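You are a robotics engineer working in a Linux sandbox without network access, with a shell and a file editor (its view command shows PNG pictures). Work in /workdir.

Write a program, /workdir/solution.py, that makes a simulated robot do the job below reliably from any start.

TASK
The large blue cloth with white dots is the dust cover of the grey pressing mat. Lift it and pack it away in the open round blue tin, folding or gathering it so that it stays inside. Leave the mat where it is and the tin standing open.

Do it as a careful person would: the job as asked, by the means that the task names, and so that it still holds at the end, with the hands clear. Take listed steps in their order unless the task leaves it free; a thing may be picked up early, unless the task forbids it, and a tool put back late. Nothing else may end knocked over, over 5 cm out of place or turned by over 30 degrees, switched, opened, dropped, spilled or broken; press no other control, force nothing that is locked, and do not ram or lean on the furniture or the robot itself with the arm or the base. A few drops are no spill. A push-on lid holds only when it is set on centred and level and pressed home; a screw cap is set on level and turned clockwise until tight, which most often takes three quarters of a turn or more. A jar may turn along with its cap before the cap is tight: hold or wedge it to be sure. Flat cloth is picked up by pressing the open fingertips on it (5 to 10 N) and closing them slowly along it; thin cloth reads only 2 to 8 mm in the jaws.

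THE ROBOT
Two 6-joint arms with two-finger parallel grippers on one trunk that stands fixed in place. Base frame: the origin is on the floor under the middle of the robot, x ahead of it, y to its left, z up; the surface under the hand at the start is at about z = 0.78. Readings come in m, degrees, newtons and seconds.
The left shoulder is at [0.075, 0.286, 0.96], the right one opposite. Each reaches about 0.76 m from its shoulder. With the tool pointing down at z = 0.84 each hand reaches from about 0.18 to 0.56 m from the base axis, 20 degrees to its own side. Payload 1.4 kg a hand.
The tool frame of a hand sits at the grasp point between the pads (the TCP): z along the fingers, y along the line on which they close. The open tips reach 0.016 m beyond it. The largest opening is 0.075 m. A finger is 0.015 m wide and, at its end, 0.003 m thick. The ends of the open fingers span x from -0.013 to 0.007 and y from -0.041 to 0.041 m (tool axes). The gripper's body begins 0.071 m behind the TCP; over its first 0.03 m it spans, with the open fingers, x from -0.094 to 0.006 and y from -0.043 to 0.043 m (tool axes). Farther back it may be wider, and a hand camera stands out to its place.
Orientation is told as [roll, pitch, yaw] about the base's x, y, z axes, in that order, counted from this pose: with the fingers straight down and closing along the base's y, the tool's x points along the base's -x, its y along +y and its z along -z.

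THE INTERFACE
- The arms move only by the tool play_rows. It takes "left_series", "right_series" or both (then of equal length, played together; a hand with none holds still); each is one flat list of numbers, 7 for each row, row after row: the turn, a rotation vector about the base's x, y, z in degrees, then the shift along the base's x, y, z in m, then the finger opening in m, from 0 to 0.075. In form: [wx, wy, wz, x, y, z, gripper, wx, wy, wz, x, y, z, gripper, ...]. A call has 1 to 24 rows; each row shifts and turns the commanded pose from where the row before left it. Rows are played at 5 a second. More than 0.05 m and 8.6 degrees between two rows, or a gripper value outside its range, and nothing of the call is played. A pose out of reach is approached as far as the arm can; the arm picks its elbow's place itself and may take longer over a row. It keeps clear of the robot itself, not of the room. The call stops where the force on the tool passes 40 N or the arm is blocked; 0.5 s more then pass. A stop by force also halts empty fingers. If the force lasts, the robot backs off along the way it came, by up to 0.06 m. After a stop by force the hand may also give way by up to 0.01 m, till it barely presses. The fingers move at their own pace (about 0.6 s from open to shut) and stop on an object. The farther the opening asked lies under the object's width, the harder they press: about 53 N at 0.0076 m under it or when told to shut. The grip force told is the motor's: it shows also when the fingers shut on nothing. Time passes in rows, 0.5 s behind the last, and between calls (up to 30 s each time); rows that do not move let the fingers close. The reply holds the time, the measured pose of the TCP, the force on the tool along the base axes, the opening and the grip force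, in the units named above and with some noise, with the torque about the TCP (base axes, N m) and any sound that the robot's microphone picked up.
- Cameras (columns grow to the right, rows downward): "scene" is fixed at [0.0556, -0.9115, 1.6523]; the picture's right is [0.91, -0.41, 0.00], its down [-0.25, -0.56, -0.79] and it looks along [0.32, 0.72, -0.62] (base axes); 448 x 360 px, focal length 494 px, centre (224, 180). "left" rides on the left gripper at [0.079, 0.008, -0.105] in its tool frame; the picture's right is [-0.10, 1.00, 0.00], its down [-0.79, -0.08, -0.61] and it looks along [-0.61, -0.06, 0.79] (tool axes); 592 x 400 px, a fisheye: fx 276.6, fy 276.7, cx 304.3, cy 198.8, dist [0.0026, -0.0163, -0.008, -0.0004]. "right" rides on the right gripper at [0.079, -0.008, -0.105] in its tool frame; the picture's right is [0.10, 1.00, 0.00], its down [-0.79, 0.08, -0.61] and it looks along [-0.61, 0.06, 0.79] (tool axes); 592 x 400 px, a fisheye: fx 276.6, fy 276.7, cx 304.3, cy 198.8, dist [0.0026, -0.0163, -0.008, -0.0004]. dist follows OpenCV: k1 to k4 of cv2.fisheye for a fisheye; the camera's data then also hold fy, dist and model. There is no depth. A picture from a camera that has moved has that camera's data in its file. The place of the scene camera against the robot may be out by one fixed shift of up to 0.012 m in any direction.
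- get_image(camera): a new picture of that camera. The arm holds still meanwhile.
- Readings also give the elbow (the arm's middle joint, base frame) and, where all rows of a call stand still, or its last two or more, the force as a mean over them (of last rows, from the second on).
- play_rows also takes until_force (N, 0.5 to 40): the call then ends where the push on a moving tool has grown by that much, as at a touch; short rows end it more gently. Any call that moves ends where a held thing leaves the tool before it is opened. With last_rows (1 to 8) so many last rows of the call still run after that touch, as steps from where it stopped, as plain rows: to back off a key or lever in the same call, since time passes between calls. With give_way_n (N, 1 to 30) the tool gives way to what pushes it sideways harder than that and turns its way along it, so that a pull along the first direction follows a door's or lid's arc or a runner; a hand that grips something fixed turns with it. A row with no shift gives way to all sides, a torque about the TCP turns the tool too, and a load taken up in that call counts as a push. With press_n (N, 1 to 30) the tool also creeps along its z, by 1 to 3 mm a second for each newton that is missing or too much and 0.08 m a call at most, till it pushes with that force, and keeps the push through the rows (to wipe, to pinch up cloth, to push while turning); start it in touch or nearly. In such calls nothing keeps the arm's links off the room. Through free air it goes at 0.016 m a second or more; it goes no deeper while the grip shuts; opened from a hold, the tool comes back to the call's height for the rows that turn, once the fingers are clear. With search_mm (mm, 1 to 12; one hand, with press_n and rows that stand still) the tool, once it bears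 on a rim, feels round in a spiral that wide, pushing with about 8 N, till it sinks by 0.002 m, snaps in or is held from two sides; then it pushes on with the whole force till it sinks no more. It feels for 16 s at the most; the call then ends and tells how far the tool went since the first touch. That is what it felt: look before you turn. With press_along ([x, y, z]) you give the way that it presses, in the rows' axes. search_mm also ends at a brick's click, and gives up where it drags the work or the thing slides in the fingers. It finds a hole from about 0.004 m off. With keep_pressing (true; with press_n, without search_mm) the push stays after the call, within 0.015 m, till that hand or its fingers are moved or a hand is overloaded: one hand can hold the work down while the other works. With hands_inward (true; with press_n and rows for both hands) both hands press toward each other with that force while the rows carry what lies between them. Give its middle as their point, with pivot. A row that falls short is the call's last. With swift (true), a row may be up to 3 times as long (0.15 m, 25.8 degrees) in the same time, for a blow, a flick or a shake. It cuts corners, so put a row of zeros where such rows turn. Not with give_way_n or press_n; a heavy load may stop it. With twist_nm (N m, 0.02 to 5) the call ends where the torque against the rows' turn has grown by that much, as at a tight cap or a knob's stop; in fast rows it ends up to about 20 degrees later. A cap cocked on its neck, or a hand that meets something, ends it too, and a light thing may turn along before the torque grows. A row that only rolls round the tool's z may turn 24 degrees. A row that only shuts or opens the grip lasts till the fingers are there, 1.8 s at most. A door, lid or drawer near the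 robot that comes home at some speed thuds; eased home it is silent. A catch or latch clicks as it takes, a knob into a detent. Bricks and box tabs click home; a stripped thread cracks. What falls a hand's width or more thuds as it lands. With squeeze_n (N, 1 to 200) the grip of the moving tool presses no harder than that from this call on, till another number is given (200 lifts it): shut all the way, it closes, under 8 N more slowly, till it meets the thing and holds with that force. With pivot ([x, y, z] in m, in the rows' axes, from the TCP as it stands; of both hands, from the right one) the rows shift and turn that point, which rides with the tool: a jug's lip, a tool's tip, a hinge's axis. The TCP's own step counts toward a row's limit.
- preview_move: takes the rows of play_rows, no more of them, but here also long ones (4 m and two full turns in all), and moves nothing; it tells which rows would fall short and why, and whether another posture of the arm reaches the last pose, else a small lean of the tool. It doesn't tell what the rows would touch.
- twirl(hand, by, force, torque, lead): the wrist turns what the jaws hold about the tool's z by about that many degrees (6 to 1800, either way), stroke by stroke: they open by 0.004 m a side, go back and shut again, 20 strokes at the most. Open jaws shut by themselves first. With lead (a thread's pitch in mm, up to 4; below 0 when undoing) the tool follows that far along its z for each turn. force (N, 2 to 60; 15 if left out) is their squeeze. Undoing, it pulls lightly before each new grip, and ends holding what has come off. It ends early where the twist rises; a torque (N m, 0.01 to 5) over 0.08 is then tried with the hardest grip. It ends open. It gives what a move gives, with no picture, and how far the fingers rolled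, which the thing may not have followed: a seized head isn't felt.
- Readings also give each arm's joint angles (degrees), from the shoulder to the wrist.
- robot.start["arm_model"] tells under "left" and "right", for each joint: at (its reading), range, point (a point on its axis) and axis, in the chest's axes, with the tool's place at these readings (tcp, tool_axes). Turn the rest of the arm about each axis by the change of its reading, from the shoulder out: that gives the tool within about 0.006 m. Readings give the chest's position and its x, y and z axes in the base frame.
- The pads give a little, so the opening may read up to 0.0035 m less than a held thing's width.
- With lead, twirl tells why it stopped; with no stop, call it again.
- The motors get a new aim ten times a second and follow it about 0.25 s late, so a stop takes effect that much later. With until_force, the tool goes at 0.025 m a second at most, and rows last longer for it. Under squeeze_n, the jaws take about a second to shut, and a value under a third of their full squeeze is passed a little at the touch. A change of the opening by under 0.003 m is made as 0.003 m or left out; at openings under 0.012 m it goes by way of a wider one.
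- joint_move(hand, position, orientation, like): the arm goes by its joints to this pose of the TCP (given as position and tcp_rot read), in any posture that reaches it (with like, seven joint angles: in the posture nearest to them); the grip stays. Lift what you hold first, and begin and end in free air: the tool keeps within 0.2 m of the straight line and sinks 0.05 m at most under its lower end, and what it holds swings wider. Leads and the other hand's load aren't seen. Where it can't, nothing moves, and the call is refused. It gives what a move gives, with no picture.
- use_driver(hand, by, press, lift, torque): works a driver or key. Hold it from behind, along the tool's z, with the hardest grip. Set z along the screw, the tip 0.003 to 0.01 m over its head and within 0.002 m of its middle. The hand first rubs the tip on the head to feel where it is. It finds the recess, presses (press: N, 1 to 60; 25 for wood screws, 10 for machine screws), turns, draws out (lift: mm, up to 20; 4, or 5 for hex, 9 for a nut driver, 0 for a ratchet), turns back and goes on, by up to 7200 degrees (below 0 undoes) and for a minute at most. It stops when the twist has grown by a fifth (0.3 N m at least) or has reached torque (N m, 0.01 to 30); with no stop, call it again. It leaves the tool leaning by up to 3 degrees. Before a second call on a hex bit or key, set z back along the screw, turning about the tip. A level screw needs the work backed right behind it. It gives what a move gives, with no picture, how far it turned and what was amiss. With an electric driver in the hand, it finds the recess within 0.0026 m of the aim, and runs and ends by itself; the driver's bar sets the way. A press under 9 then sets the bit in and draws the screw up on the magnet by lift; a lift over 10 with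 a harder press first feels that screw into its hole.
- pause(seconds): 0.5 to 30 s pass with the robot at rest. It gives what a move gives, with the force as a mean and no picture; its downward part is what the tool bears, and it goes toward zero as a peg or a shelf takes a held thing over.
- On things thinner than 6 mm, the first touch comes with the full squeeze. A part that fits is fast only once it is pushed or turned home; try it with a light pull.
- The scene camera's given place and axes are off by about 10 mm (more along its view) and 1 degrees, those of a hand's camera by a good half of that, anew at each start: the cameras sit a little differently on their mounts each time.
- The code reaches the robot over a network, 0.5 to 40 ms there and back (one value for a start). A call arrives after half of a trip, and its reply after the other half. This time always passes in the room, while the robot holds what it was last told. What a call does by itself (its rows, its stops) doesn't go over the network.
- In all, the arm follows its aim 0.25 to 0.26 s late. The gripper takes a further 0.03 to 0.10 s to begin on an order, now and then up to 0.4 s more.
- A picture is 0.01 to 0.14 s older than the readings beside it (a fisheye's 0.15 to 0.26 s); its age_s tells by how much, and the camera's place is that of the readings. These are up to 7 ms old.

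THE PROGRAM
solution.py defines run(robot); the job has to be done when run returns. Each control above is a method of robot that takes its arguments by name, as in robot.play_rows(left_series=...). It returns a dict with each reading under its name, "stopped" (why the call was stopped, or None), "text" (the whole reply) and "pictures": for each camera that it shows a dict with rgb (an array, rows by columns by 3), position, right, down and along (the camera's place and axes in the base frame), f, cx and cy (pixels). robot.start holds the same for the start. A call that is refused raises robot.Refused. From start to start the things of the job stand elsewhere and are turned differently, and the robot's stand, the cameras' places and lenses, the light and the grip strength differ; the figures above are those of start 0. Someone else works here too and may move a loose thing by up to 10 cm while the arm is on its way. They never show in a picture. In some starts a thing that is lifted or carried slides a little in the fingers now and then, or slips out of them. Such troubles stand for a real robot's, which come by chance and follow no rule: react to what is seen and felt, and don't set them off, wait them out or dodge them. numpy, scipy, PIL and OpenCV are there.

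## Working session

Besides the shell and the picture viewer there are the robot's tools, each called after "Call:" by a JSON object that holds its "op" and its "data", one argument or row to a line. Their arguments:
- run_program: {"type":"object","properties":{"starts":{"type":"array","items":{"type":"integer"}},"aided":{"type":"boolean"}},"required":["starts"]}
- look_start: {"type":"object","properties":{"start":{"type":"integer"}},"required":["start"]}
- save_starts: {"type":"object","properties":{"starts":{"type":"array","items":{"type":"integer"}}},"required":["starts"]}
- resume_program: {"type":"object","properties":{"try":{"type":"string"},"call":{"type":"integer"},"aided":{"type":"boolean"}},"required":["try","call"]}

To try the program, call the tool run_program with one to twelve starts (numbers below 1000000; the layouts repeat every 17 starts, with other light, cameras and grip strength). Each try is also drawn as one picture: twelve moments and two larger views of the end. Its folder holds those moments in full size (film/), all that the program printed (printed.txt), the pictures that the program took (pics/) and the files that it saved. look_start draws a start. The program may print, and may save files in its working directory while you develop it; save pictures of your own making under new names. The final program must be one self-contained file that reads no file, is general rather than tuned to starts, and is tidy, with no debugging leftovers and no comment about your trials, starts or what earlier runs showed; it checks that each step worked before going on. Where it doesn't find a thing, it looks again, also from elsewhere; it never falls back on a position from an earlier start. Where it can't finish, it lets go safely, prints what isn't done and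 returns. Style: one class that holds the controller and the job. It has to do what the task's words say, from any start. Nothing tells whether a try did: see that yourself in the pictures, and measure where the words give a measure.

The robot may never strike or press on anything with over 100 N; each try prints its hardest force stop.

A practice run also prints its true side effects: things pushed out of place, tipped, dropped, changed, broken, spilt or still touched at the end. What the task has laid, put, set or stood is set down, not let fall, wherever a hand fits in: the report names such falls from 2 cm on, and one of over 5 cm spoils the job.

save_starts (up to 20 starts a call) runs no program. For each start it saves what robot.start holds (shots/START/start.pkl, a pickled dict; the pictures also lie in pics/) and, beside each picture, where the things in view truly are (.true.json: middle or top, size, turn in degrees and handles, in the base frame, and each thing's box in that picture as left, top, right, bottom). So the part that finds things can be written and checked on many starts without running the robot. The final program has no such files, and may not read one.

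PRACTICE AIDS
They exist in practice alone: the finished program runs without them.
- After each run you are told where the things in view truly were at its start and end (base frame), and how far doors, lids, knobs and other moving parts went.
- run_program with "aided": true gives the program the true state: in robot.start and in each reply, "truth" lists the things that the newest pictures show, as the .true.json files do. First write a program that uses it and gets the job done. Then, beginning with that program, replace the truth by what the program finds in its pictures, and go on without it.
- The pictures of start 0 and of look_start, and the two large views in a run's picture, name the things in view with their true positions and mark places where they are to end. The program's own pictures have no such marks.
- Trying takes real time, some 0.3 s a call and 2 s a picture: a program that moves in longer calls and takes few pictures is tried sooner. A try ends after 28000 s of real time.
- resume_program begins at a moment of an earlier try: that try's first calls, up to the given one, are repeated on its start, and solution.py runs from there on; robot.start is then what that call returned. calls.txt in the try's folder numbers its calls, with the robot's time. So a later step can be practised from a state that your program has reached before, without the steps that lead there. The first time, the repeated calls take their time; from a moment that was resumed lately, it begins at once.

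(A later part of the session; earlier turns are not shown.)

```bash
cd /workdir; cat > dev/lib.py <<'E'
import numpy as np, cv2, pickle
from scipy.spatial.transform import Rotation as Rot
R0=np.diag([-1.,1,-1])
np.set_printoptions(precision=4,suppress=True,linewidth=160)
def pose(az,tilt,roll=0):
    return (Rot.from_euler('z',az,degrees=True)*Rot.from_euler('y',-tilt,degrees=True)*Rot.from_euler('z',roll,degrees=True)).as_matrix()@R0
BASE={'left':np.array([0.06,0.3]),'right':np.array([0.06,-0.3])}
def azim(h,p): return np.degrees(np.arctan2(p[1]-BASE[h][1],p[0]-BASE[h][0]))
class B:
    def __init__(s,robot):
        s.r=robot;s.st=dict(robot.start);s.g={h:min(0.075,max(0,s.st[h+'_opening'])) for h in BASE};s.log=[];s.truth={}
        s.take(robot.start)
    def take(s,rep,tag=''):
        s.st.update(rep);s.log.append((tag,rep))
        for t in rep.get('truth',[]) if not isinstance(rep.get('truth'),dict) else rep['truth']['things']: s.truth[t['name']]=t
        return rep
    def p(s,h): return np.array(s.st[h+'_position'])
    def R(s,h): return Rot.from_euler('xyz',s.st[h+'_tcp_rot'],degrees=True).as_matrix()@R0
    def say(s,h,tag):
        print(f"{tag:14s} t={s.st['t']:.1f} p={s.p(h)} rot={s.st[h+'_tcp_rot']} F={s.st[h+'_contact_force']} op={s.st[h+'_opening']} ff={s.st[h+'_finger_force']} stop={s.st['stopped']}")
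    def rows(s,h,rows,tag='',**kw):
        for k in range(0,len(rows),24):
            rep=s.take(s.r.play_rows(**{h+'_series':[float(x) for r in rows[k:k+24] for x in r]},**kw),tag)
            if rep['stopped']: break
        s.g[h]=rows[-1][6]
        s.say(h,tag)
        return rep
    def go(s,h,p,R=None,g=None,v=0.04,tag='go',hold=0,**kw):
        d=np.array(p)-s.p(h); w=np.zeros(3) if R is None else Rot.from_matrix(R@s.R(h).T).as_rotvec(degrees=True)
        n=int(max(1,np.ceil(np.linalg.norm(d)/v),np.ceil(np.linalg.norm(w)/7)))
        g=s.g[h] if g is None else g
        return s.rows(h,[[*(w/n),*(d/n),g]]*n+[[0]*6+[g]]*hold,tag,**kw)
    def by(s,h,d,g=None,v=0.04,tag='by',**kw):
        return s.go(h,s.p(h)+d,None,g,v,tag,**kw)
    def pic(s,*cams,tag='pic'):
        for c in cams: rep=s.take(s.r.get_image(camera=c),tag)
        return rep
    def save(s):
        pickle.dump(s.log,open('log.pkl','wb'))
E
cat > dev/e1.py <<'E'
def run(robot):
    b=B(robot);h='right'
    try:
        print(robot.start.get('truth'))
        c=np.array(b.truth['dotted tie cloth']['centre']);tin=np.array(b.truth['biscuit tin']['centre'])
        for i in range(3): rep=b.rows(h,[[0]*6+[0.075]]*2,'zero')
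        print(rep['text'],rep['pictures'].keys())
        R=pose(azim(h,c),30)
        b.go(h,[c[0],c[1],0.9],R,tag='above')
        for i in range(2): rep=b.rows(h,[[0]*6+[0.075]]*2,'zero')
        b.pic('right','scene')
        rep=b.go(h,[c[0],c[1],0.78],R,tag='down',until_force=6,v=0.01)
        print(rep['text'])
        b.pic('right','scene')
        rep=b.rows(h,[[0]*6+[0.075]]*3+[[0]*6+[g] for g in np.linspace(0.07,0,12)]+[[0]*7]*2,'pinch',press_n=7)
        print(rep['text'])
        b.pic('right','scene')
        b.by(h,[0,0,0.06],v=0.02,tag='lift1')
        b.pic('right','scene')
        b.go(h,[c[0]-0.06,c[1]-0.03,1.04],R,v=0.03,tag='lift2')
        b.pic('right','scene','left')
        print(b.truth['dotted tie cloth'])
        R=pose(azim(h,tin),25)
        b.go(h,[tin[0],tin[1],1.04],R,v=0.03,tag='over')
        b.pic('right','scene')
        print(b.truth['dotted tie cloth'])
        for z in (0.97,0.92,0.87,0.83):
            b.go(h,[tin[0],tin[1],z],pose(azim(h,tin),10),v=0.015,tag='lower')
            b.pic('right','scene')
            print(b.truth['dotted tie cloth'])
        b.by(h,[0,0,0],g=0.04,hold=3,tag='open')
        b.by(h,[0,0,0.12],v=0.02,tag='up')
        b.pic('right','scene')
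        print(b.truth['dotted tie cloth'])
    finally: b.save()
E
cat dev/lib.py dev/e1.py > solution.py
```

```text
(no output)
```

Call:
{"op": "run_program", "data": {
  "starts": [11],
  "aided": true
}}

```text
start 11: the program ran to its end; ended at 27 s after 40 calls; force stops 0; side effects: none; picture: runs/002_start11/film.png
truly, at the start (base frame, m): dotted tie cloth middle [0.574, -0.023, 0.793], its own corners [[0.425, 0.094, 0.793], [0.429, -0.129, 0.793], [0.709, -0.128, 0.793], [0.705, 0.094, 0.796]], 100% lying open; biscuit tin middle [0.529, -0.27, 0.805], turned 108.0 degrees; paper ball middle [0.325, 0.29, 0.792], turned -38.0 degrees; paper ball middle [0.395, 0.362, 0.789], turned -83.0 degrees; pressing mat middle [0.59, -0.02, 0.786], turned -90.0 degrees
truly, at the end (base frame, m): dotted tie cloth middle [0.574, -0.023, 0.793], its own corners [[0.425, 0.094, 0.793], [0.429, -0.129, 0.793], [0.709, -0.128, 0.793], [0.705, 0.094, 0.796]], 100% lying open; biscuit tin middle [0.529, -0.27, 0.805], turned 108.0 degrees; paper ball middle [0.325, 0.29, 0.792], turned -38.0 degrees; paper ball middle [0.395, 0.362, 0.789], turned -83.0 degrees; pressing mat middle [0.59, -0.02, 0.786], turned -90.0 degrees; steel washer middle [0.719, -0.49, 0.782], turned 120.0 degrees; paper pattern middle [0.887, -0.473, 0.78], its own corners [[0.972, -0.792, 0.786], [1.144, -0.233, 0.78], [0.62, -0.244, 0.78], [0.824, -0.804, 0.78]], 100% lying open
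truly, parts that move: iron heat dial turns from 0 (shut) to 270 (open) degrees: 0 at the start, 0 to 0 on the way, 0 at the end
793], [0.705, 0.094, 0.796], [0.425, 0.094, 0.793], [0.429, -0.129, 0.793]], 'top_z': 0.796, 'own_corners': [[0.425, 0.094, 0.793], [0.429, -0.129, 0.793], [0.709, -0.128, 0.793], [0.705, 0.094, 0.796]], 'lies_open': 1.0}
lower          t=19.1 p=[ 0.5519 -0.2666  0.9844] rot=[0.2, -18.7, 3.6] F=[-10.5, 0.6, -6.5] op=0.0 ff=39.2 stop=None
{'name': 'dotted tie cloth', 'centre': [0.574, -0.023, 0.793], 'corners': [[0.709, -0.128, 0.793], [0.705, 0.094, 0.796], [0.425, 0.094, 0.793], [0.429, -0.129, 0.793]], 'top_z': 0.796, 'own_corners': [[0.425, 0.094, 0.793], [0.429, -0.129, 0.793], [0.709, -0.128, 0.793], [0.705, 0.094, 0.796]], 'lies_open': 1.0}
lower          t=20.6 p=[ 0.506  -0.2734  0.9167] rot=[0.1, -4.0, 3.3] F=[8.4, 0.8, 3.0] op=0.0 ff=39.7 stop=None
{'name': 'dotted tie cloth', 'centre': [0.574, -0.023, 0.793], 'corners': [[0.709, -0.128, 0.793], [0.705, 0.094, 0.796], [0.425, 0.094, 0.793], [0.429, -0.129, 0.793]], 'top_z': 0.796, 'own_corners': [[0.425, 0.094, 0.793], [0.429, -0.129, 0.793], [0.709, -0.128, 0.793], [0.705, 0.094, 0.796]], 'lies_open': 1.0}
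lower          t=22.0 p=[ 0.5254 -0.2715  0.8677] rot=[-0.1, -9.2, 3.7] F=[7.2, -0.3, 0.0] op=0.0 ff=39.6 stop=None
{'name': 'dotted tie cloth', 'centre': [0.574, -0.023, 0.793], 'corners': [[0.709, -0.128, 0.793], [0.705, 0.094, 0.796], [0.425, 0.094, 0.793], [0.429, -0.129, 0.793]], 'top_z': 0.796, 'own_corners': [[0.425, 0.094, 0.793], [0.429, -0.129, 0.793], [0.709, -0.128, 0.793], [0.705, 0.094, 0.796]], 'lies_open': 1.0}
lower          t=23.2 p=[ 0.5331 -0.2698  0.8368] rot=[-0.1, -11.5, 3.8] F=[-5.5, -0.3, 1.2] op=0.0 ff=39.2 stop=None
{'name': 'dotted tie cloth', 'centre': [0.574, -0.023, 0.793], 'corners': [[0.709, -0.128, 0.793], [0.705, 0.094, 0.796], [0.425, 0.094, 0.793], [0.429, -0.129, 0.793]], 'top_z': 0.796, 'own_corners': [[0.425, 0.094, 0.793], [0.429, -0.129, 0.793], [0.709, -0.128, 0.793], [0.705, 0.094, 0.796]], 'lies_open': 1.0}
open           t=24.8 p=[ 0.5328 -0.2697  0.8353] rot=[-0.1, -11.5, 3.8] F=[0.2, -0.1, 0.7] op=0.04 ff=0.0 stop=None
up             t=26.6 p=[ 0.5305 -0.2702  0.95  ] rot=[-0.1, -10.7, 3.8] F=[-13.0, -1.1, -5.5] op=0.04 ff=0.1 stop=None
{'name': 'dotted tie cloth', 'centre': [0.574, -0.023, 0.793], 'corners': [[0.709, -0.128, 0.793], [0.705, 0.094, 0.796], [0.425, 0.094, 0.793], [0.429, -0.129, 0.793]], 'top_z': 0.796, 'own_corners': [[0.425, 0.094, 0.793], [0.429, -0.129, 0.793], [0.709, -0.128, 0.793], [0.705, 0.094, 0.796]], 'lies_open': 1.0}
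```

```bash
cd /workdir; ls runs/002_start11 runs/002_start11/*/ | head -100 | tr '\n' ' '; grep -v "^{'name\|^\[{" runs/002_start11/printed.txt | cut -c1-260 | grep -v '^left_\|^chest' | head -70; head -12 runs/002_start11/calls.txt | cut -c1-200
```

```text
runs/002_start11: calls.txt film film.png log.pkl pics printed.txt solution.py  runs/002_start11/film/: 00_0s.png 01_5s.png 02_7s.png 03_13s.png 04_13s.png 05_15s.png 06_17s.png 07_19s.png 08_21s.png 09_23s.png 10_27s.png 11_27s.png  runs/002_start11/pics/: 000_left.json 000_left.png 000_right.json 000_right.png 000_scene.json 000_scene.png 008_right.json 008_right.png 009_scene.json 009_scene.png 011_right.json 011_right.png 012_scene.json 012_scene.png 014_right.json 014_right.png 015_scene.json 015_scene.png 017_right.json 017_right.png 018_scene.json 018_scene.png 020_right.json 020_right.png 021_scene.json 021_scene.png 022_left.json 022_left.png 024_right.json 024_right.png 025_scene.json 025_scene.png 027_right.json 027_right.png 028_scene.json 028_scene.png 030_right.json 030_right.png 031_scene.json 031_scene.png 033_right.json 033_right.png 034_scene.json 034_scene.png 036_right.json 036_right.png 037_scene.json 037_scene.png 040_right.json 040_right.png 041_scene.json 041_scene.png zero           t=1.0 p=[ 0.2766 -0.186   1.0211] rot=[0.5, -0.1, 0.0] F=[-0.4, -0.5, 1.2] op=0.0749 ff=0.0 stop=None
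zero           t=1.9 p=[ 0.2766 -0.186   1.0211] rot=[0.5, -0.1, 0.0] F=[0.7, 0.1, 0.6] op=0.0749 ff=0.1 stop=None
zero           t=2.8 p=[ 0.2766 -0.186   1.0211] rot=[0.5, -0.1, 0.0] F=[0.1, -1.1, -0.2] op=0.0749 ff=0.0 stop=None
t: 2.8
right_position: [0.2766, -0.186, 1.0211]
right_tcp_rot: [0.5, -0.1, 0.0]
right_contact_force: [0.1, -1.1, -0.2]
right_mean force: [0.18, -0.05, 0.08]
right_ft_torque: [-0.02, 0.01, -0.03]
right_opening: 0.0749
right_finger_force: 0.0
right_joint angles: [23.4, 3.0, 0.0, 92.1, 84.6, 89.6, 23.4]
right_elbow: [0.0912, -0.287, 1.224]
right joints allow a turn about the tool's z of: [100.0, -150.0]
above          t=5.3 p=[ 0.5777 -0.0262  0.9106] rot=[-0.1, -31.4, 27.8] F=[-11.8, -6.7, -2.6] op=0.0749 ff=0.1 stop=None
zero           t=6.3 p=[ 0.576  -0.0274  0.9098] rot=[-0.1, -30.9, 27.8] F=[-9.7, -6.6, -2.3] op=0.0749 ff=0.0 stop=None
zero           t=7.2 p=[ 0.576  -0.0273  0.9098] rot=[-0.1, -30.9, 27.8] F=[-10.4, -5.8, -1.9] op=0.0749 ff=0.0 stop=None
down           t=8.2 p=[ 0.5762 -0.0271  0.9077] rot=[-0.1, -30.7, 27.8] F=[-12.1, -6.1, -3.6] op=0.0749 ff=0.1 stop=stopped in row 1 (right hand): the force on the tool changed by as much as was asked; the commanded pose now lies on the row's line, as far alo
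t: 8.2
right_position: [0.5762, -0.0271, 0.9077]
right_tcp_rot: [-0.1, -30.7, 27.8]
right_contact_force: [-12.1, -6.1, -3.6]
right_ft_torque: [0.03, -0.05, 0.0]
right_opening: 0.0749
right_finger_force: 0.1
right_joint angles: [27.9, 61.4, 0.0, 30.9, 57.0, 90.2, 0.1]
right_elbow: [0.2821, -0.182, 1.086]
right joints allow a turn about the tool's z of: [120.0, -120.0]
stopped in row 1 (right hand): the force on the tool changed by as much as was asked; the commanded pose now lies on the row's line, as far along as the tool got
pinch          t=12.5 p=[ 0.587  -0.0212  0.8833] rot=[-0.1, -30.4, 27.7] F=[-13.8, -7.5, -2.1] op=0.0 ff=39.2 stop=None
t: 12.5
right_position: [0.587, -0.0212, 0.8833]
right_tcp_rot: [-0.1, -30.4, 27.7]
right_contact_force: [-13.8, -7.5, -2.1]
right_mean force: [-4.78, -2.55, -0.35]
right_ft_torque: [0.07, -0.1, 0.02]
right_opening: 0.0
right_finger_force: 39.2
right_joint angles: [27.9, 69.4, 0.0, 20.7, 59.5, 90.2, 0.2]
right_elbow: [0.2962, -0.1753, 1.0531]
right joints allow a turn about the tool's z of: [120.0, -120.0]
lift1          t=13.3 p=[ 0.5836 -0.0233  0.8818] rot=[-0.1, -29.5, 27.7] F=[-6.7, -2.9, -2.5] op=0.0 ff=39.4 stop=None
lift2          t=15.1 p=[ 0.5201 -0.0529  1.0262] rot=[-0.1, -29.5, 28.3] F=[0.9, 0.0, -1.3] op=0.0 ff=39.2 stop=None
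over           t=17.3 p=[ 0.5287 -0.2641  1.0549] rot=[-0.2, -27.7, 4.1] F=[-10.2, -0.7, -6.1] op=0.0 ff=39.2 stop=None
lower          t=19.1 p=[ 0.5519 -0.2666  0.9844] rot=[0.2, -18.7, 3.6] F=[-10.5, 0.6, -6.5] op=0.0 ff=39.2 stop=None
lower          t=20.6 p=[ 0.506  -0.2734  0.9167] rot=[0.1, -4.0, 3.3] F=[8.4, 0.8, 3.0] op=0.0 ff=39.7 stop=None
lower          t=22.0 p=[ 0.5254 -0.2715  0.8677] rot=[-0.1, -9.2, 3.7] F=[7.2, -0.3, 0.0] op=0.0 ff=39.6 stop=None
lower          t=23.2 p=[ 0.5331 -0.2698  0.8368] rot=[-0.1, -11.5, 3.8] F=[-5.5, -0.3, 1.2] op=0.0 ff=39.2 stop=None
open           t=24.8 p=[ 0.5328 -0.2697  0.8353] rot=[-0.1, -11.5, 3.8] F=[0.2, -0.1, 0.7] op=0.04 ff=0.0 stop=None
up             t=26.6 p=[ 0.5305 -0.2702  0.95  ] rot=[-0.1, -10.7, 3.8] F=[-13.0, -1.1, -5.5] op=0.04 ff=0.1 stop=None
1 1.0 s play_rows
2 1.9 s play_rows
3 2.8 s play_rows
4 5.3 s play_rows
5 6.3 s play_rows
6 7.2 s play_rows
7 7.2 s get_image
8 7.2 s get_image
9 8.2 s play_rows
10 8.3 s get_image
11 8.3 s get_image
12 12.5 s play_rows
```

View /workdir/runs/002_start11/film.png

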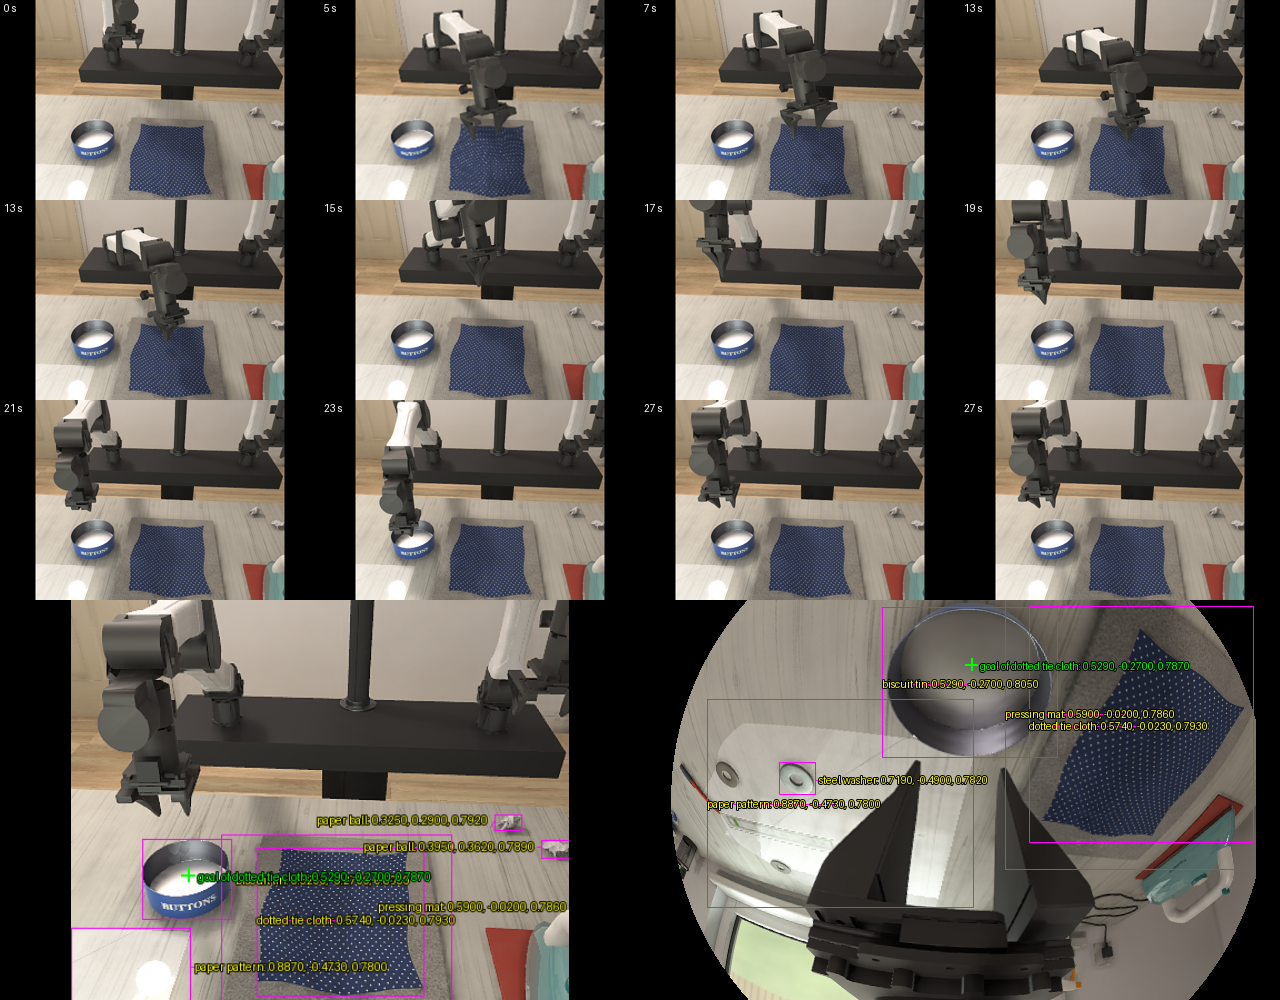

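```bash
cd /workdir; cat > dev/txt.py <<'E'
import pickle,sys
L=pickle.load(open(sys.argv[1]+'/log.pkl','rb'))
for i,(tag,r) in enumerate(L):
    if tag=='pic' or i==0: continue
    ex=[l for l in r['text'].split('\n') if not l.startswith(('left_','right_','t:','chest','right joints','left joints'))]
    print(i,tag,r['t'],r.get('right_joint angles'),ex, [k for k in r if not k.startswith(('left_','right_'))] if i==1 else '')
E
python3 dev/txt.py runs/002_start11 | cut -c1-420
```

```text
1 zero 1.0 [23.4, 3.0, 0.0, 92.1, 84.6, 89.6, 23.4] [] ['stopped', 'text', 't', "right joints allow a turn about the tool's z of", 'chest position', 'chest axes', 'truth', 'pictures']
2 zero 1.9 [23.4, 3.0, 0.0, 92.1, 84.6, 89.6, 23.4] [] 
3 zero 2.8 [23.4, 3.0, 0.0, 92.1, 84.6, 89.6, 23.4] [] 
4 above 5.3 [27.9, 60.9, 0.0, 31.4, 56.3, 90.1, 0.1] [] 
5 zero 6.3 [27.9, 61.0, 0.0, 31.3, 56.9, 90.2, 0.1] [] 
6 zero 7.2 [27.9, 61.0, 0.0, 31.2, 56.9, 90.2, 0.1] [] 
9 down 8.2 [27.9, 61.4, 0.0, 30.9, 57.0, 90.2, 0.1] ["stopped in row 1 (right hand): the force on the tool changed by as much as was asked; the commanded pose now lies on the row's line, as far along as the tool got"] 
12 pinch 12.5 [27.9, 69.4, 0.0, 20.7, 59.5, 90.2, 0.2] [] 
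15 lift1 13.3 [27.9, 69.4, 0.0, 20.6, 60.5, 90.2, 0.2] ["right hand out of reach, approached as far as the arm can: row 1 (row 1: the arm can't take that pose from this posture; short by 0.009 m and 0.0 degrees)"] 
18 lift2 15.1 [28.3, 54.3, 0.0, 15.0, 81.2, 90.1, 0.0] ["right hand out of reach, approached as far as the arm can: row 6 (row 6: the arm can't take that pose from this posture; short by 0.011 m and 0.0 degrees)"] 
22 over 17.3 [4.4, 35.0, 0.0, 42.5, 74.9, 90.3, 0.3] [] 
25 lower 19.1 [3.8, 52.0, 0.0, 27.4, 81.9, 89.9, 0.2] ['right hand out of reach, approached as far as the arm can: row 6 (row 6: joint 4 at its end (1 is at the shoulder); short by 0.014 m and 3.0 degrees)'] 
28 lower 20.6 [3.4, 50.5, 0.0, 46.0, 79.4, 89.9, 0.1] [] 
31 lower 22.0 [3.5, 49.2, 0.0, 59.3, 62.3, 90.0, -0.2] [] 
34 lower 23.2 [3.7, 49.9, 0.0, 65.1, 53.6, 90.0, -0.1] [] 
37 open 24.8 [3.7, 49.9, 0.0, 65.5, 53.1, 90.0, -0.1] [] 
38 up 26.6 [3.6, 52.0, 0.0, 35.3, 82.0, 90.0, -0.2] [] 
```

```bash
cd /workdir; cat >> dev/lib.py <<'E'
def min_tilt(r,z,roll=0):
    """least outward tilt with which the arm reaches radius r, height z (planar model)"""
    off=0.044*np.cos(np.radians(roll))
    for t in np.arange(0,60,1.0):
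        a=np.radians(t)
        wr=r-0.02-0.24*np.sin(a)+off*np.cos(a); wz=z-0.96+0.24*np.cos(a)+off*np.sin(a)
        d=np.hypot(wr,wz)
        if d>0.503: continue
        l1,l2=0.264,0.2523
        fore=np.degrees(np.arctan2(wz,wr)-np.arccos((d*d+l2*l2-l1*l1)/(2*d*l2)))
        if 84.83-8.6+fore-t<84: return t
    return 60
def _reach(s,h,p,tilt=0,roll=0,g=None,v=0.03,tag='reach',fix=1,**kw):
    p=np.array(p,float);r=np.linalg.norm(p[:2]-BASE[h])
    R=pose(azim(h,p),max(tilt,min_tilt(r,p[2],roll)),roll)
    rep=s.go(h,p,R,g,v,tag,**kw)
    for i in range(fix):
        if np.linalg.norm(s.p(h)-p)>0.004: rep=s.go(h,p,R,g,v,tag+'+')
    return rep
B.reach=_reach
def _cl(s):
    t=s.truth['dotted tie cloth'];print('   cloth',t['centre'],t['own_corners'],t['top_z'],t['lies_open'],'tin',s.truth['biscuit tin']['centre'],s.truth['biscuit tin']['yaw'])
B.cl=_cl
E
cat > dev/e1.py <<'E'
def run(robot):
    b=B(robot);h='right'
    try:
        c=np.array(b.truth['dotted tie cloth']['centre']);tin=np.array(b.truth['biscuit tin']['centre'])
        b.reach(h,[c[0],c[1],0.85],30,tag='above',fix=0)
        b.reach(h,[c[0],c[1],0.812],30,tag='near',v=0.015)
        b.pic('right','scene')
        rep=b.rows(h,[[0]*6+[0.075]]*8,'press',press_n=7,press_along=[0,0,-1])
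        rep=b.rows(h,[[0]*6+[0.075]]*3+[[0]*6+[g] for g in np.linspace(0.07,0,12)]+[[0]*7]*2,'pinch',press_n=7,press_along=[0,0,-1])
        b.pic('right','scene');b.cl()
        b.reach(h,[c[0]-0.01,c[1],0.87],30,v=0.02,tag='lift1',fix=0)
        b.pic('right','scene');b.cl()
        b.reach(h,[c[0]-0.04,c[1]-0.02,1.04],30,tag='lift2',fix=0)
        b.pic('right','scene','left');b.cl()
        b.reach(h,[tin[0],tin[1],1.04],30,tag='over')
        b.pic('right','scene');b.cl()
        for z in (0.97,0.92,0.87,0.83):
            b.reach(h,[tin[0],tin[1],z],10,v=0.015,tag='lower')
            b.pic('right','scene');b.cl()
        b.by(h,[0,0,0],g=0.04,hold=3,tag='open')
        b.reach(h,[tin[0],tin[1],0.95],10,v=0.02,tag='up',fix=0)
        b.pic('right','scene');b.cl()
    finally: b.save()
E
cat dev/lib.py dev/e1.py > solution.py
cat > dev/sheet.py <<'E'
import sys,glob,cv2,numpy as np,os
d,cam=sys.argv[1],sys.argv[2]
fs=sorted(glob.glob(f'{d}/pics/*_{cam}.png'))
sl=sys.argv[3] if len(sys.argv)>3 else ':'
fs=eval(f'fs[{sl}]') if ':' in sl else [f for f in fs if int(os.path.basename(f)[:3]) in eval(f'[{sl}]')]
sc=float(sys.argv[4]) if len(sys.argv)>4 else 1
n=int(sys.argv[5]) if len(sys.argv)>5 else 3
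ims=[]
for f in fs:
    im=cv2.imread(f)
    if cam!='scene': im=im[::-1,::-1].copy()
    im=cv2.resize(im,None,fx=sc,fy=sc,interpolation=cv2.INTER_AREA if sc<1 else cv2.INTER_CUBIC)
    cv2.putText(im,os.path.basename(f)[:3],(3,18),0,0.6,(0,255,255),2);ims.append(im)
while len(ims)%n: ims.append(np.zeros_like(ims[0]))
cv2.imwrite('dev/sheet_%s.png'%cam,np.vstack([np.hstack(ims[j:j+n]) for j in range(0,len(ims),n)]))
E
```

```text
(no output)
```

Call:
{"op": "run_program", "data": {
  "starts": [11],
  "aided": true
}}

```text
start 11: the program ran to its end; ended at 40 s after 38 calls; force stops 0; side effects: none; picture: runs/003_start11/film.png
truly, at the start (base frame, m): dotted tie cloth middle [0.574, -0.023, 0.793], its own corners [[0.425, 0.094, 0.793], [0.429, -0.129, 0.793], [0.709, -0.128, 0.793], [0.705, 0.094, 0.796]], 100% lying open; biscuit tin middle [0.529, -0.27, 0.805], turned 108.0 degrees; paper ball middle [0.325, 0.29, 0.792], turned -38.0 degrees; paper ball middle [0.395, 0.362, 0.789], turned -83.0 degrees; pressing mat middle [0.59, -0.02, 0.786], turned -90.0 degrees
truly, at the end (base frame, m): dotted tie cloth middle [0.529, -0.259, 0.803], its own corners [[0.562, -0.242, 0.784], [0.484, -0.253, 0.785], [0.564, -0.317, 0.785], [0.567, -0.291, 0.784]], 22% lying open; biscuit tin middle [0.529, -0.27, 0.805], turned 108.0 degrees; paper ball middle [0.325, 0.29, 0.792], turned -38.0 degrees; paper ball middle [0.395, 0.362, 0.789], turned -83.0 degrees; pressing mat middle [0.59, -0.02, 0.786], turned -90.0 degrees; steel washer middle [0.719, -0.49, 0.782], turned 120.0 degrees; paper pattern middle [0.887, -0.473, 0.78], its own corners [[0.972, -0.792, 0.786], [1.144, -0.233, 0.78], [0.62, -0.244, 0.78],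 [0.824, -0.804, 0.78]], 100% lying open
truly, parts that move: iron heat dial turns from 0 (shut) to 270 (open) degrees: 0 at the start, 0 to 0 on the way, 0 at the end
    t=26.6 p=[ 0.531  -0.0473  1.0423] rot=[-0.5, -37.2, 28.6] F=[-4.5, -2.2, -2.9] op=0.0058 ff=11.1 stop=None
   cloth [0.543, -0.043, 0.955] [[0.507, 0.017, 0.863], [0.506, -0.089, 0.866], [0.598, -0.044, 0.888], [0.592, -0.01, 0.887]] 1.029 0.22 tin [0.529, -0.27, 0.805] 108.0
over           t=28.9 p=[ 0.5285 -0.2681  1.0347] rot=[0.0, -29.7, 3.4] F=[-0.1, 0.4, 0.9] op=0.0054 ff=10.5 stop=None
over+          t=29.6 p=[ 0.5277 -0.2687  1.0431] rot=[-0.1, -30.1, 3.9] F=[-2.7, 0.3, -2.7] op=0.0054 ff=10.9 stop=None
   cloth [0.535, -0.265, 0.956] [[0.538, -0.209, 0.864], [0.489, -0.274, 0.869], [0.573, -0.269, 0.884], [0.576, -0.257, 0.882]] 1.033 0.21 tin [0.529, -0.27, 0.805] 108.0
lower          t=31.2 p=[ 0.5312 -0.273   0.9797] rot=[0.1, -16.0, 3.6] F=[-4.9, 0.1, -2.5] op=0.0054 ff=10.4 stop=None
lower+         t=31.9 p=[ 0.5284 -0.2709  0.9684] rot=[0.1, -14.4, 3.8] F=[4.9, 1.1, 2.1] op=0.0054 ff=10.2 stop=None
   cloth [0.528, -0.271, 0.881] [[0.538, -0.228, 0.789], [0.481, -0.27, 0.799], [0.544, -0.28, 0.804], [0.544, -0.27, 0.802]] 0.961 0.2 tin [0.529, -0.27, 0.805] 108.0
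lower          t=33.3 p=[ 0.5288 -0.2707  0.9216] rot=[0.2, -10.4, 3.5] F=[-9.0, 0.1, -1.9] op=0.0054 ff=9.9 stop=None
   cloth [0.53, -0.262, 0.843] [[0.546, -0.24, 0.786], [0.486, -0.253, 0.787], [0.548, -0.289, 0.784], [0.576, -0.275, 0.784]] 0.917 0.22 tin [0.529, -0.27, 0.805] 108.0
lower          t=34.6 p=[ 0.5293 -0.2684  0.8693] rot=[-0.2, -9.7, 3.8] F=[0.8, -1.5, 1.2] op=0.0054 ff=10.2 stop=None
   cloth [0.529, -0.258, 0.817] [[0.562, -0.246, 0.784], [0.485, -0.252, 0.788], [0.562, -0.316, 0.788], [0.577, -0.291, 0.784]] 0.865 0.23 tin [0.529, -0.27, 0.805] 108.0
lower          t=35.8 p=[ 0.533  -0.2697  0.8339] rot=[-0.2, -10.5, 3.7] F=[1.8, -0.6, 1.5] op=0.0054 ff=10.4 stop=None
lower+         t=36.5 p=[ 0.5245 -0.2706  0.8209] rot=[0.1, -9.1, 3.6] F=[5.3, 1.4, 0.3] op=0.0054 ff=10.0 stop=None
   cloth [0.527, -0.259, 0.801] [[0.561, -0.244, 0.784], [0.484, -0.253, 0.784], [0.564, -0.318, 0.785], [0.569, -0.292, 0.784]] 0.851 0.21 tin [0.529, -0.27, 0.805] 108.0
open           t=38.3 p=[ 0.5241 -0.2706  0.8216] rot=[0.1, -9.0, 3.6] F=[-3.4, -0.4, 0.2] op=0.0394 ff=0.1 stop=None
up             t=40.2 p=[ 0.5312 -0.2692  0.9581] rot=[0.1, -13.2, 3.5] F=[-11.0, -0.7, -4.2] op=0.0394 ff=0.1 stop=None
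   cloth [0.529, -0.259, 0.803] [[0.562, -0.242, 0.784], [0.484, -0.253, 0.785], [0.564, -0.317, 0.785], [0.567, -0.291, 0.784]] 0.852 0.22 tin [0.529, -0.27, 0.805] 108.0
```

```bash
cd /workdir; head -12 runs/003_start11/printed.txt | cut -c1-200; python3 dev/sheet.py runs/003_start11 scene 1: 0.8 4; python3 dev/sheet.py runs/003_start11 right 1: 0.66 4
```

```text
above          t=3.4 p=[ 0.5776 -0.0276  0.8544] rot=[-0.3, -30.5, 27.8] F=[-13.5, -6.7, -2.1] op=0.0749 ff=0.0 stop=None
near           t=4.5 p=[ 0.5755 -0.021   0.8184] rot=[0.1, -30.6, 28.3] F=[2.4, 1.1, 3.0] op=0.0749 ff=0.1 stop=None
near+          t=5.2 p=[ 0.5756 -0.0209  0.8181] rot=[0.1, -30.5, 28.4] F=[2.3, 1.3, 3.8] op=0.0749 ff=0.1 stop=None
press          t=7.4 p=[ 0.5754 -0.0204  0.817 ] rot=[0.2, -30.6, 28.4] F=[2.4, -0.2, 7.5] op=0.0749 ff=0.0 stop=None
pinch          t=23.1 p=[ 0.5888 -0.0068  0.8156] rot=[0.9, -35.3, 28.7] F=[-0.3, -0.7, 10.5] op=0.0058 ff=11.0 stop=None
   cloth [0.589, -0.017, 0.798] [[0.457, 0.078, 0.793], [0.456, -0.114, 0.793], [0.694, -0.121, 0.793], [0.705, 0.098, 0.798]] 0.826 0.81 tin [0.529, -0.27, 0.805] 108.0
lift1          t=24.5 p=[ 0.5476 -0.0323  0.8177] rot=[-0.4, -24.3, 28.9] F=[4.9, 4.2, -1.0] op=0.0058 ff=11.3 stop=None
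   cloth [0.558, -0.031, 0.799] [[0.47, 0.099, 0.793], [0.43, -0.122, 0.793], [0.673, -0.125, 0.793], [0.643, 0.088, 0.797]] 0.843 0.76 tin [0.529, -0.27, 0.805] 108.0
lift2          t=26.6 p=[ 0.531  -0.0473  1.0423] rot=[-0.5, -37.2, 28.6] F=[-4.5, -2.2, -2.9] op=0.0058 ff=11.1 stop=None
   cloth [0.543, -0.043, 0.955] [[0.507, 0.017, 0.863], [0.506, -0.089, 0.866], [0.598, -0.044, 0.888], [0.592, -0.01, 0.887]] 1.029 0.22 tin [0.529, -0.27, 0.805] 108.0
over           t=28.9 p=[ 0.5285 -0.2681  1.0347] rot=[0.0, -29.7, 3.4] F=[-0.1, 0.4, 0.9] op=0.0054 ff=10.5 stop=None
over+          t=29.6 p=[ 0.5277 -0.2687  1.0431] rot=[-0.1, -30.1, 3.9] F=[-2.7, 0.3, -2.7] op=0.0054 ff=10.9 stop=None
```

View /workdir/dev/sheet_scene.png

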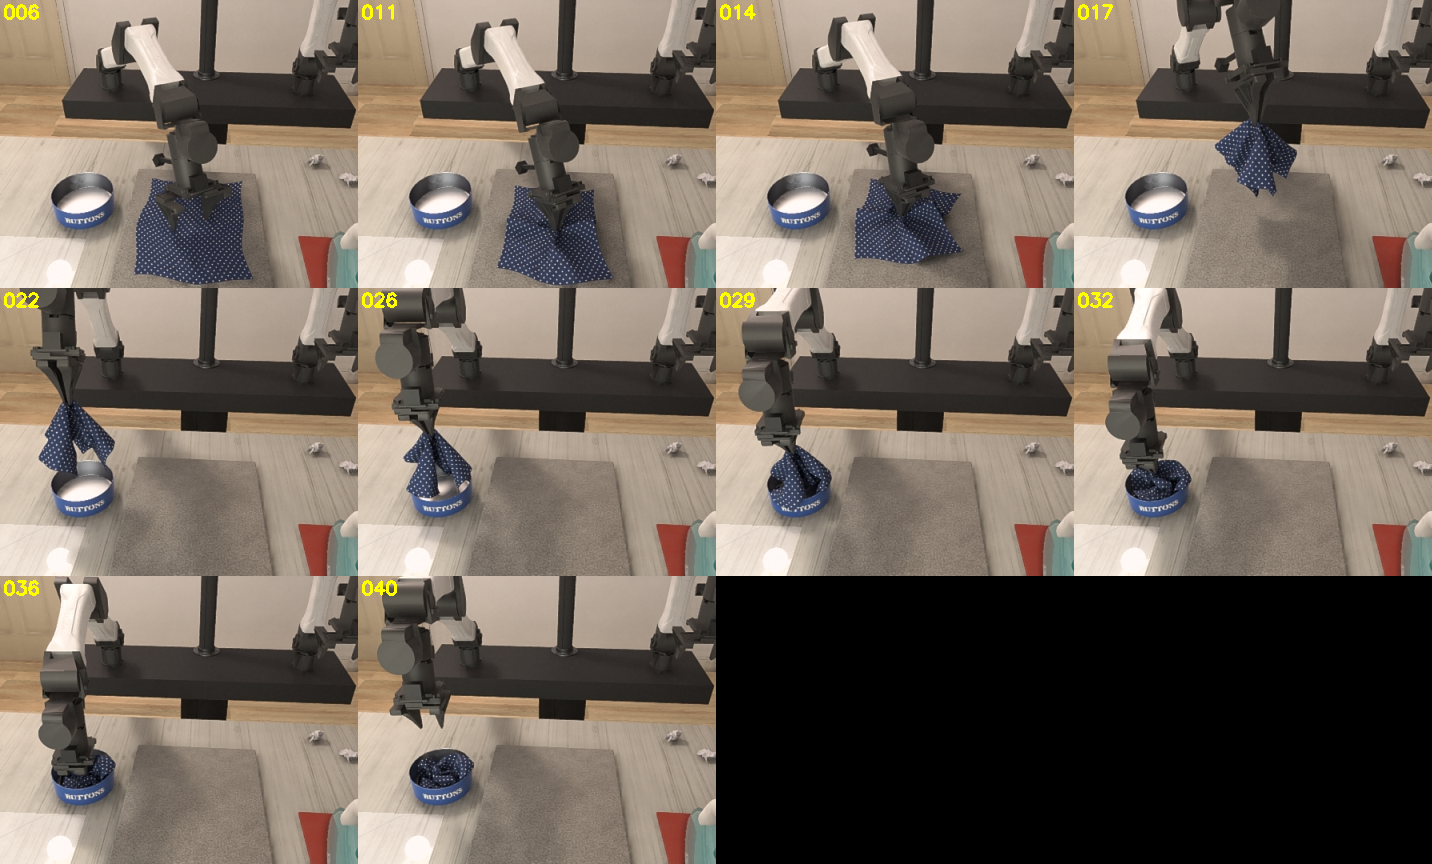

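View /workdir/dev/sheet_right.png

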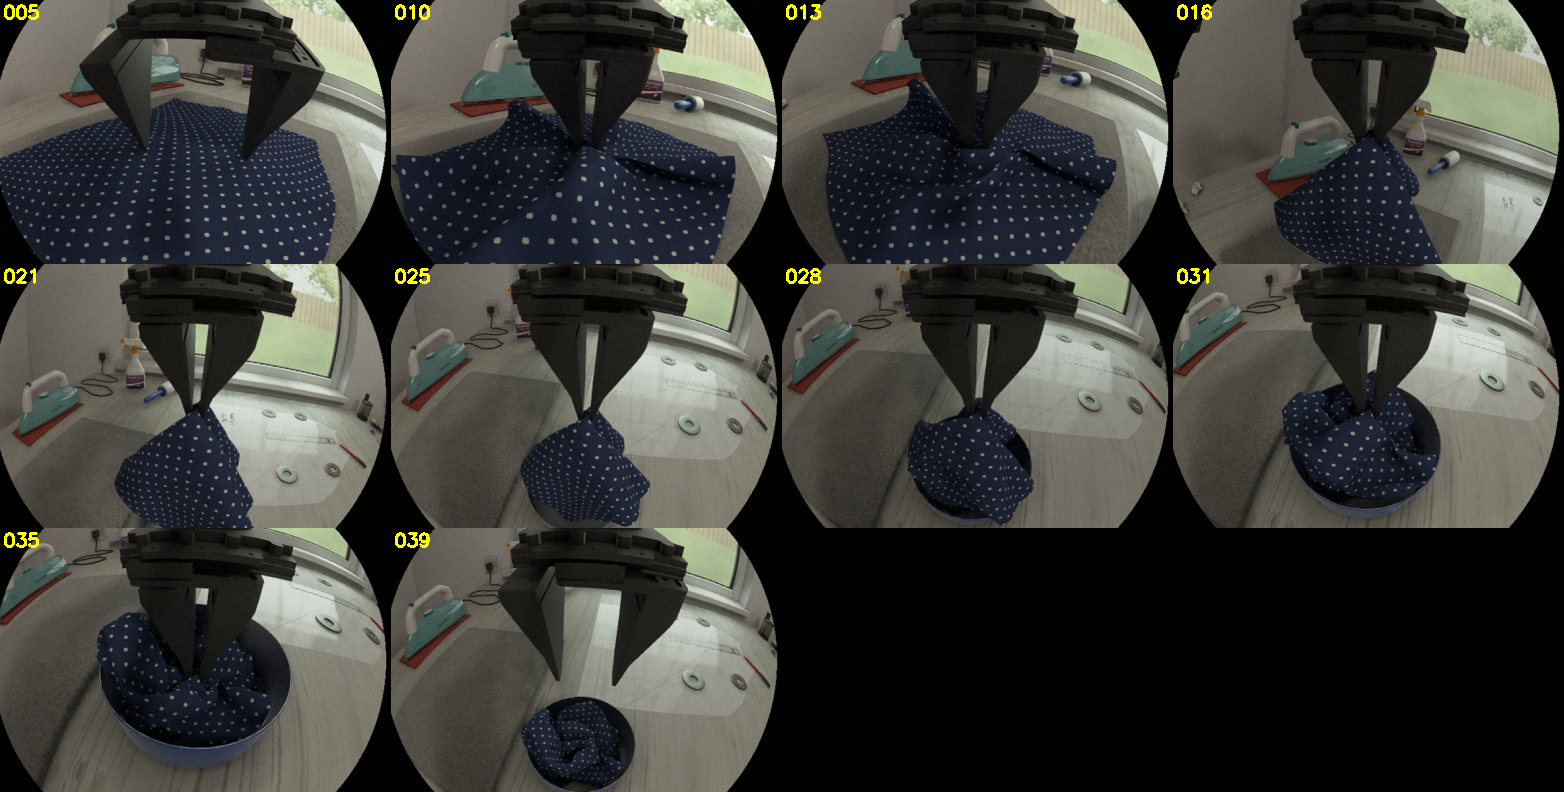

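```bash
cd /workdir; cat >> dev/lib.py <<'E'
def _path(s,h,pts,Rs,g=None,tag='path',**kw):
    p=s.p(h);R=s.R(h);rows=[];g=s.g[h] if g is None else g
    for q,Q in zip(pts,Rs):
        d=np.array(q)-p;w=Rot.from_matrix(Q@R.T).as_rotvec(degrees=True)
        n=int(max(1,np.ceil(np.linalg.norm(d)/0.04),np.ceil(np.linalg.norm(w)/8)))
        rows+=[[*(w/n),*(d/n),g]]*n;p=np.array(q);R=Q
    return s.rows(h,rows,tag,**kw)
B.path=_path
def auto(h,p,tilt=0,roll=0):
    return pose(azim(h,p),max(tilt,min_tilt(np.linalg.norm(np.array(p)[:2]-BASE[h]),p[2],roll)),roll)
E
cat > dev/e2.py <<'E'
def run(robot):
    b=B(robot);h='right';b.g[h]=0
    try:
        tin=np.array([0.529,-0.27,0.805])
        b.reach(h,[tin[0],tin[1],0.975],10,v=0.015,tag='lower')
        b.pic('scene');b.cl()
        N=16
        for k,(z0,z1) in enumerate([(0.975,0.945),(0.945,0.915),(0.915,0.885),(0.885,0.855)]):
            pts=[]
            for i in range(1,N+1):
                a=2*np.pi*i/N;r=0.035*(min(1,i/5) if k==0 else 1)
                pts.append([tin[0]+r*np.cos(a),tin[1]+r*np.sin(a),z0+(z1-z0)*i/N])
            b.path(h,pts,[auto(h,p,10) for p in pts],tag='helix')
            b.pic('right','scene');b.cl()
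        b.reach(h,[tin[0],tin[1],0.82],5,v=0.01,tag='lower')
        b.pic('right','scene');b.cl()
        b.by(h,[0,0,0],g=0.03,hold=3,tag='open')
        b.reach(h,[tin[0],tin[1],0.92],5,v=0.02,tag='up',fix=0)
        b.pic('right','scene');b.cl()
    finally: b.save()
E
cat dev/lib.py dev/e2.py > solution.py
```

```text
(no output)
```

Call:
{"op": "resume_program", "data": {
  "try": "runs/003_start11",
  "call": 22,
  "aided": true
}}

```text
start 11: the program ran to its end; ended at 54 s after 22 calls; force stops 0; side effects: none; picture: runs/004_start11/film.png
truly, at the start (base frame, m): dotted tie cloth middle [0.574, -0.023, 0.793], its own corners [[0.425, 0.094, 0.793], [0.429, -0.129, 0.793], [0.709, -0.128, 0.793], [0.705, 0.094, 0.796]], 100% lying open; biscuit tin middle [0.529, -0.27, 0.805], turned 108.0 degrees; paper ball middle [0.325, 0.29, 0.792], turned -38.0 degrees; paper ball middle [0.395, 0.362, 0.789], turned -83.0 degrees; pressing mat middle [0.59, -0.02, 0.786], turned -90.0 degrees
truly, at the end (base frame, m): dotted tie cloth middle [0.524, -0.262, 0.8], its own corners [[0.503, -0.213, 0.785], [0.467, -0.259, 0.809], [0.565, -0.305, 0.788], [0.564, -0.306, 0.785]], 18% lying open; biscuit tin middle [0.529, -0.27, 0.805], turned 108.0 degrees; paper ball middle [0.325, 0.29, 0.792], turned -38.0 degrees; paper ball middle [0.395, 0.362, 0.789], turned -83.0 degrees; pressing mat middle [0.59, -0.02, 0.786], turned -90.0 degrees; steel washer middle [0.719, -0.49, 0.782], turned 120.0 degrees; paper pattern middle [0.887, -0.473, 0.78], its own corners [[0.972, -0.792, 0.786], [1.144, -0.233, 0.78], [0.62, -0.244, 0.78], [0.824, -0.804, 0.78]], 100% lying open
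truly, parts that move: iron heat dial turns from 0 (shut) to 270 (open) degrees: 0 at the start, 0 to 0 on the way, 0 at the end
lower          t=32.6 p=[ 0.5289 -0.2702  0.9741] rot=[0.1, -14.9, 3.6] F=[-8.5, -1.0, -4.0] op=0.0054 ff=10.7 stop=None
   cloth [0.53, -0.271, 0.887] [[0.541, -0.225, 0.796], [0.483, -0.268, 0.804], [0.547, -0.281, 0.81], [0.547, -0.272, 0.808]] 0.967 0.2 tin [0.529, -0.27, 0.805] 108.0
helix          t=36.4 p=[ 0.5645 -0.2692  0.9459] rot=[-0.1, -19.3, 3.1] F=[-10.5, -0.5, -4.1] op=0.0054 ff=10.1 stop=None
   cloth [0.563, -0.275, 0.859] [[0.569, -0.236, 0.785], [0.502, -0.253, 0.784], [0.576, -0.291, 0.784], [0.563, -0.27, 0.786]] 0.938 0.18 tin [0.529, -0.27, 0.805] 108.0
helix          t=40.2 p=[ 0.5652 -0.2705  0.9146] rot=[0.1, -16.0, 3.4] F=[-4.5, -1.4, -1.8] op=0.0054 ff=10.7 stop=None
   cloth [0.549, -0.277, 0.832] [[0.541, -0.211, 0.793], [0.471, -0.255, 0.791], [0.532, -0.307, 0.786], [0.543, -0.306, 0.786]] 0.907 0.18 tin [0.529, -0.27, 0.805] 108.0
helix          t=44.0 p=[ 0.5644 -0.2712  0.8877] rot=[-0.1, -13.1, 3.4] F=[-10.4, -1.6, -1.1] op=0.0054 ff=10.0 stop=None
   cloth [0.542, -0.271, 0.816] [[0.512, -0.209, 0.785], [0.468, -0.253, 0.808], [0.556, -0.317, 0.79], [0.562, -0.314, 0.785]] 0.882 0.19 tin [0.529, -0.27, 0.805] 108.0
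helix          t=47.7 p=[ 0.5616 -0.2704  0.8542] rot=[0.1, -11.4, 3.2] F=[-9.9, -0.9, -0.7] op=0.0054 ff=10.3 stop=None
   cloth [0.536, -0.268, 0.805] [[0.503, -0.213, 0.785], [0.467, -0.261, 0.809], [0.57, -0.31, 0.788], [0.57, -0.31, 0.785]] 0.851 0.19 tin [0.529, -0.27, 0.805] 108.0
lower          t=49.3 p=[ 0.5282 -0.269   0.8128] rot=[0.1, -3.6, 3.7] F=[-5.0, -1.0, -0.7] op=0.0054 ff=10.5 stop=None
lower+         t=50.0 p=[ 0.5296 -0.2706  0.8178] rot=[0.1, -4.8, 3.6] F=[13.2, 1.3, -1.1] op=0.0054 ff=10.2 stop=None
   cloth [0.524, -0.266, 0.797] [[0.502, -0.213, 0.785], [0.467, -0.263, 0.808], [0.565, -0.31, 0.789], [0.566, -0.31, 0.785]] 0.831 0.18 tin [0.529, -0.27, 0.805] 108.0
open           t=51.6 p=[ 0.5291 -0.2693  0.817 ] rot=[0.1, -4.8, 3.7] F=[7.4, 0.1, -0.5] op=0.0294 ff=0.0 stop=None
up             t=53.5 p=[ 0.5313 -0.2695  0.922 ] rot=[-0.1, -9.3, 3.7] F=[-4.2, -1.1, -2.2] op=0.0294 ff=0.2 stop=None
   cloth [0.524, -0.262, 0.8] [[0.503, -0.213, 0.785], [0.467, -0.259, 0.809], [0.565, -0.305, 0.788], [0.564, -0.306, 0.785]] 0.839 0.18 tin [0.529, -0.27, 0.805] 108.0
```

```bash
cd /workdir; d=$(ls -d runs/* | tail -1); python3 dev/sheet.py $d scene : 0.8 4; python3 dev/sheet.py $d right 1: 0.6 3; python3 -c "
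import cv2,numpy as np
a=cv2.imread('dev/sheet_right.png');cv2.imwrite('dev/sheet_right.png',a)"
```

```text
(no output)
```

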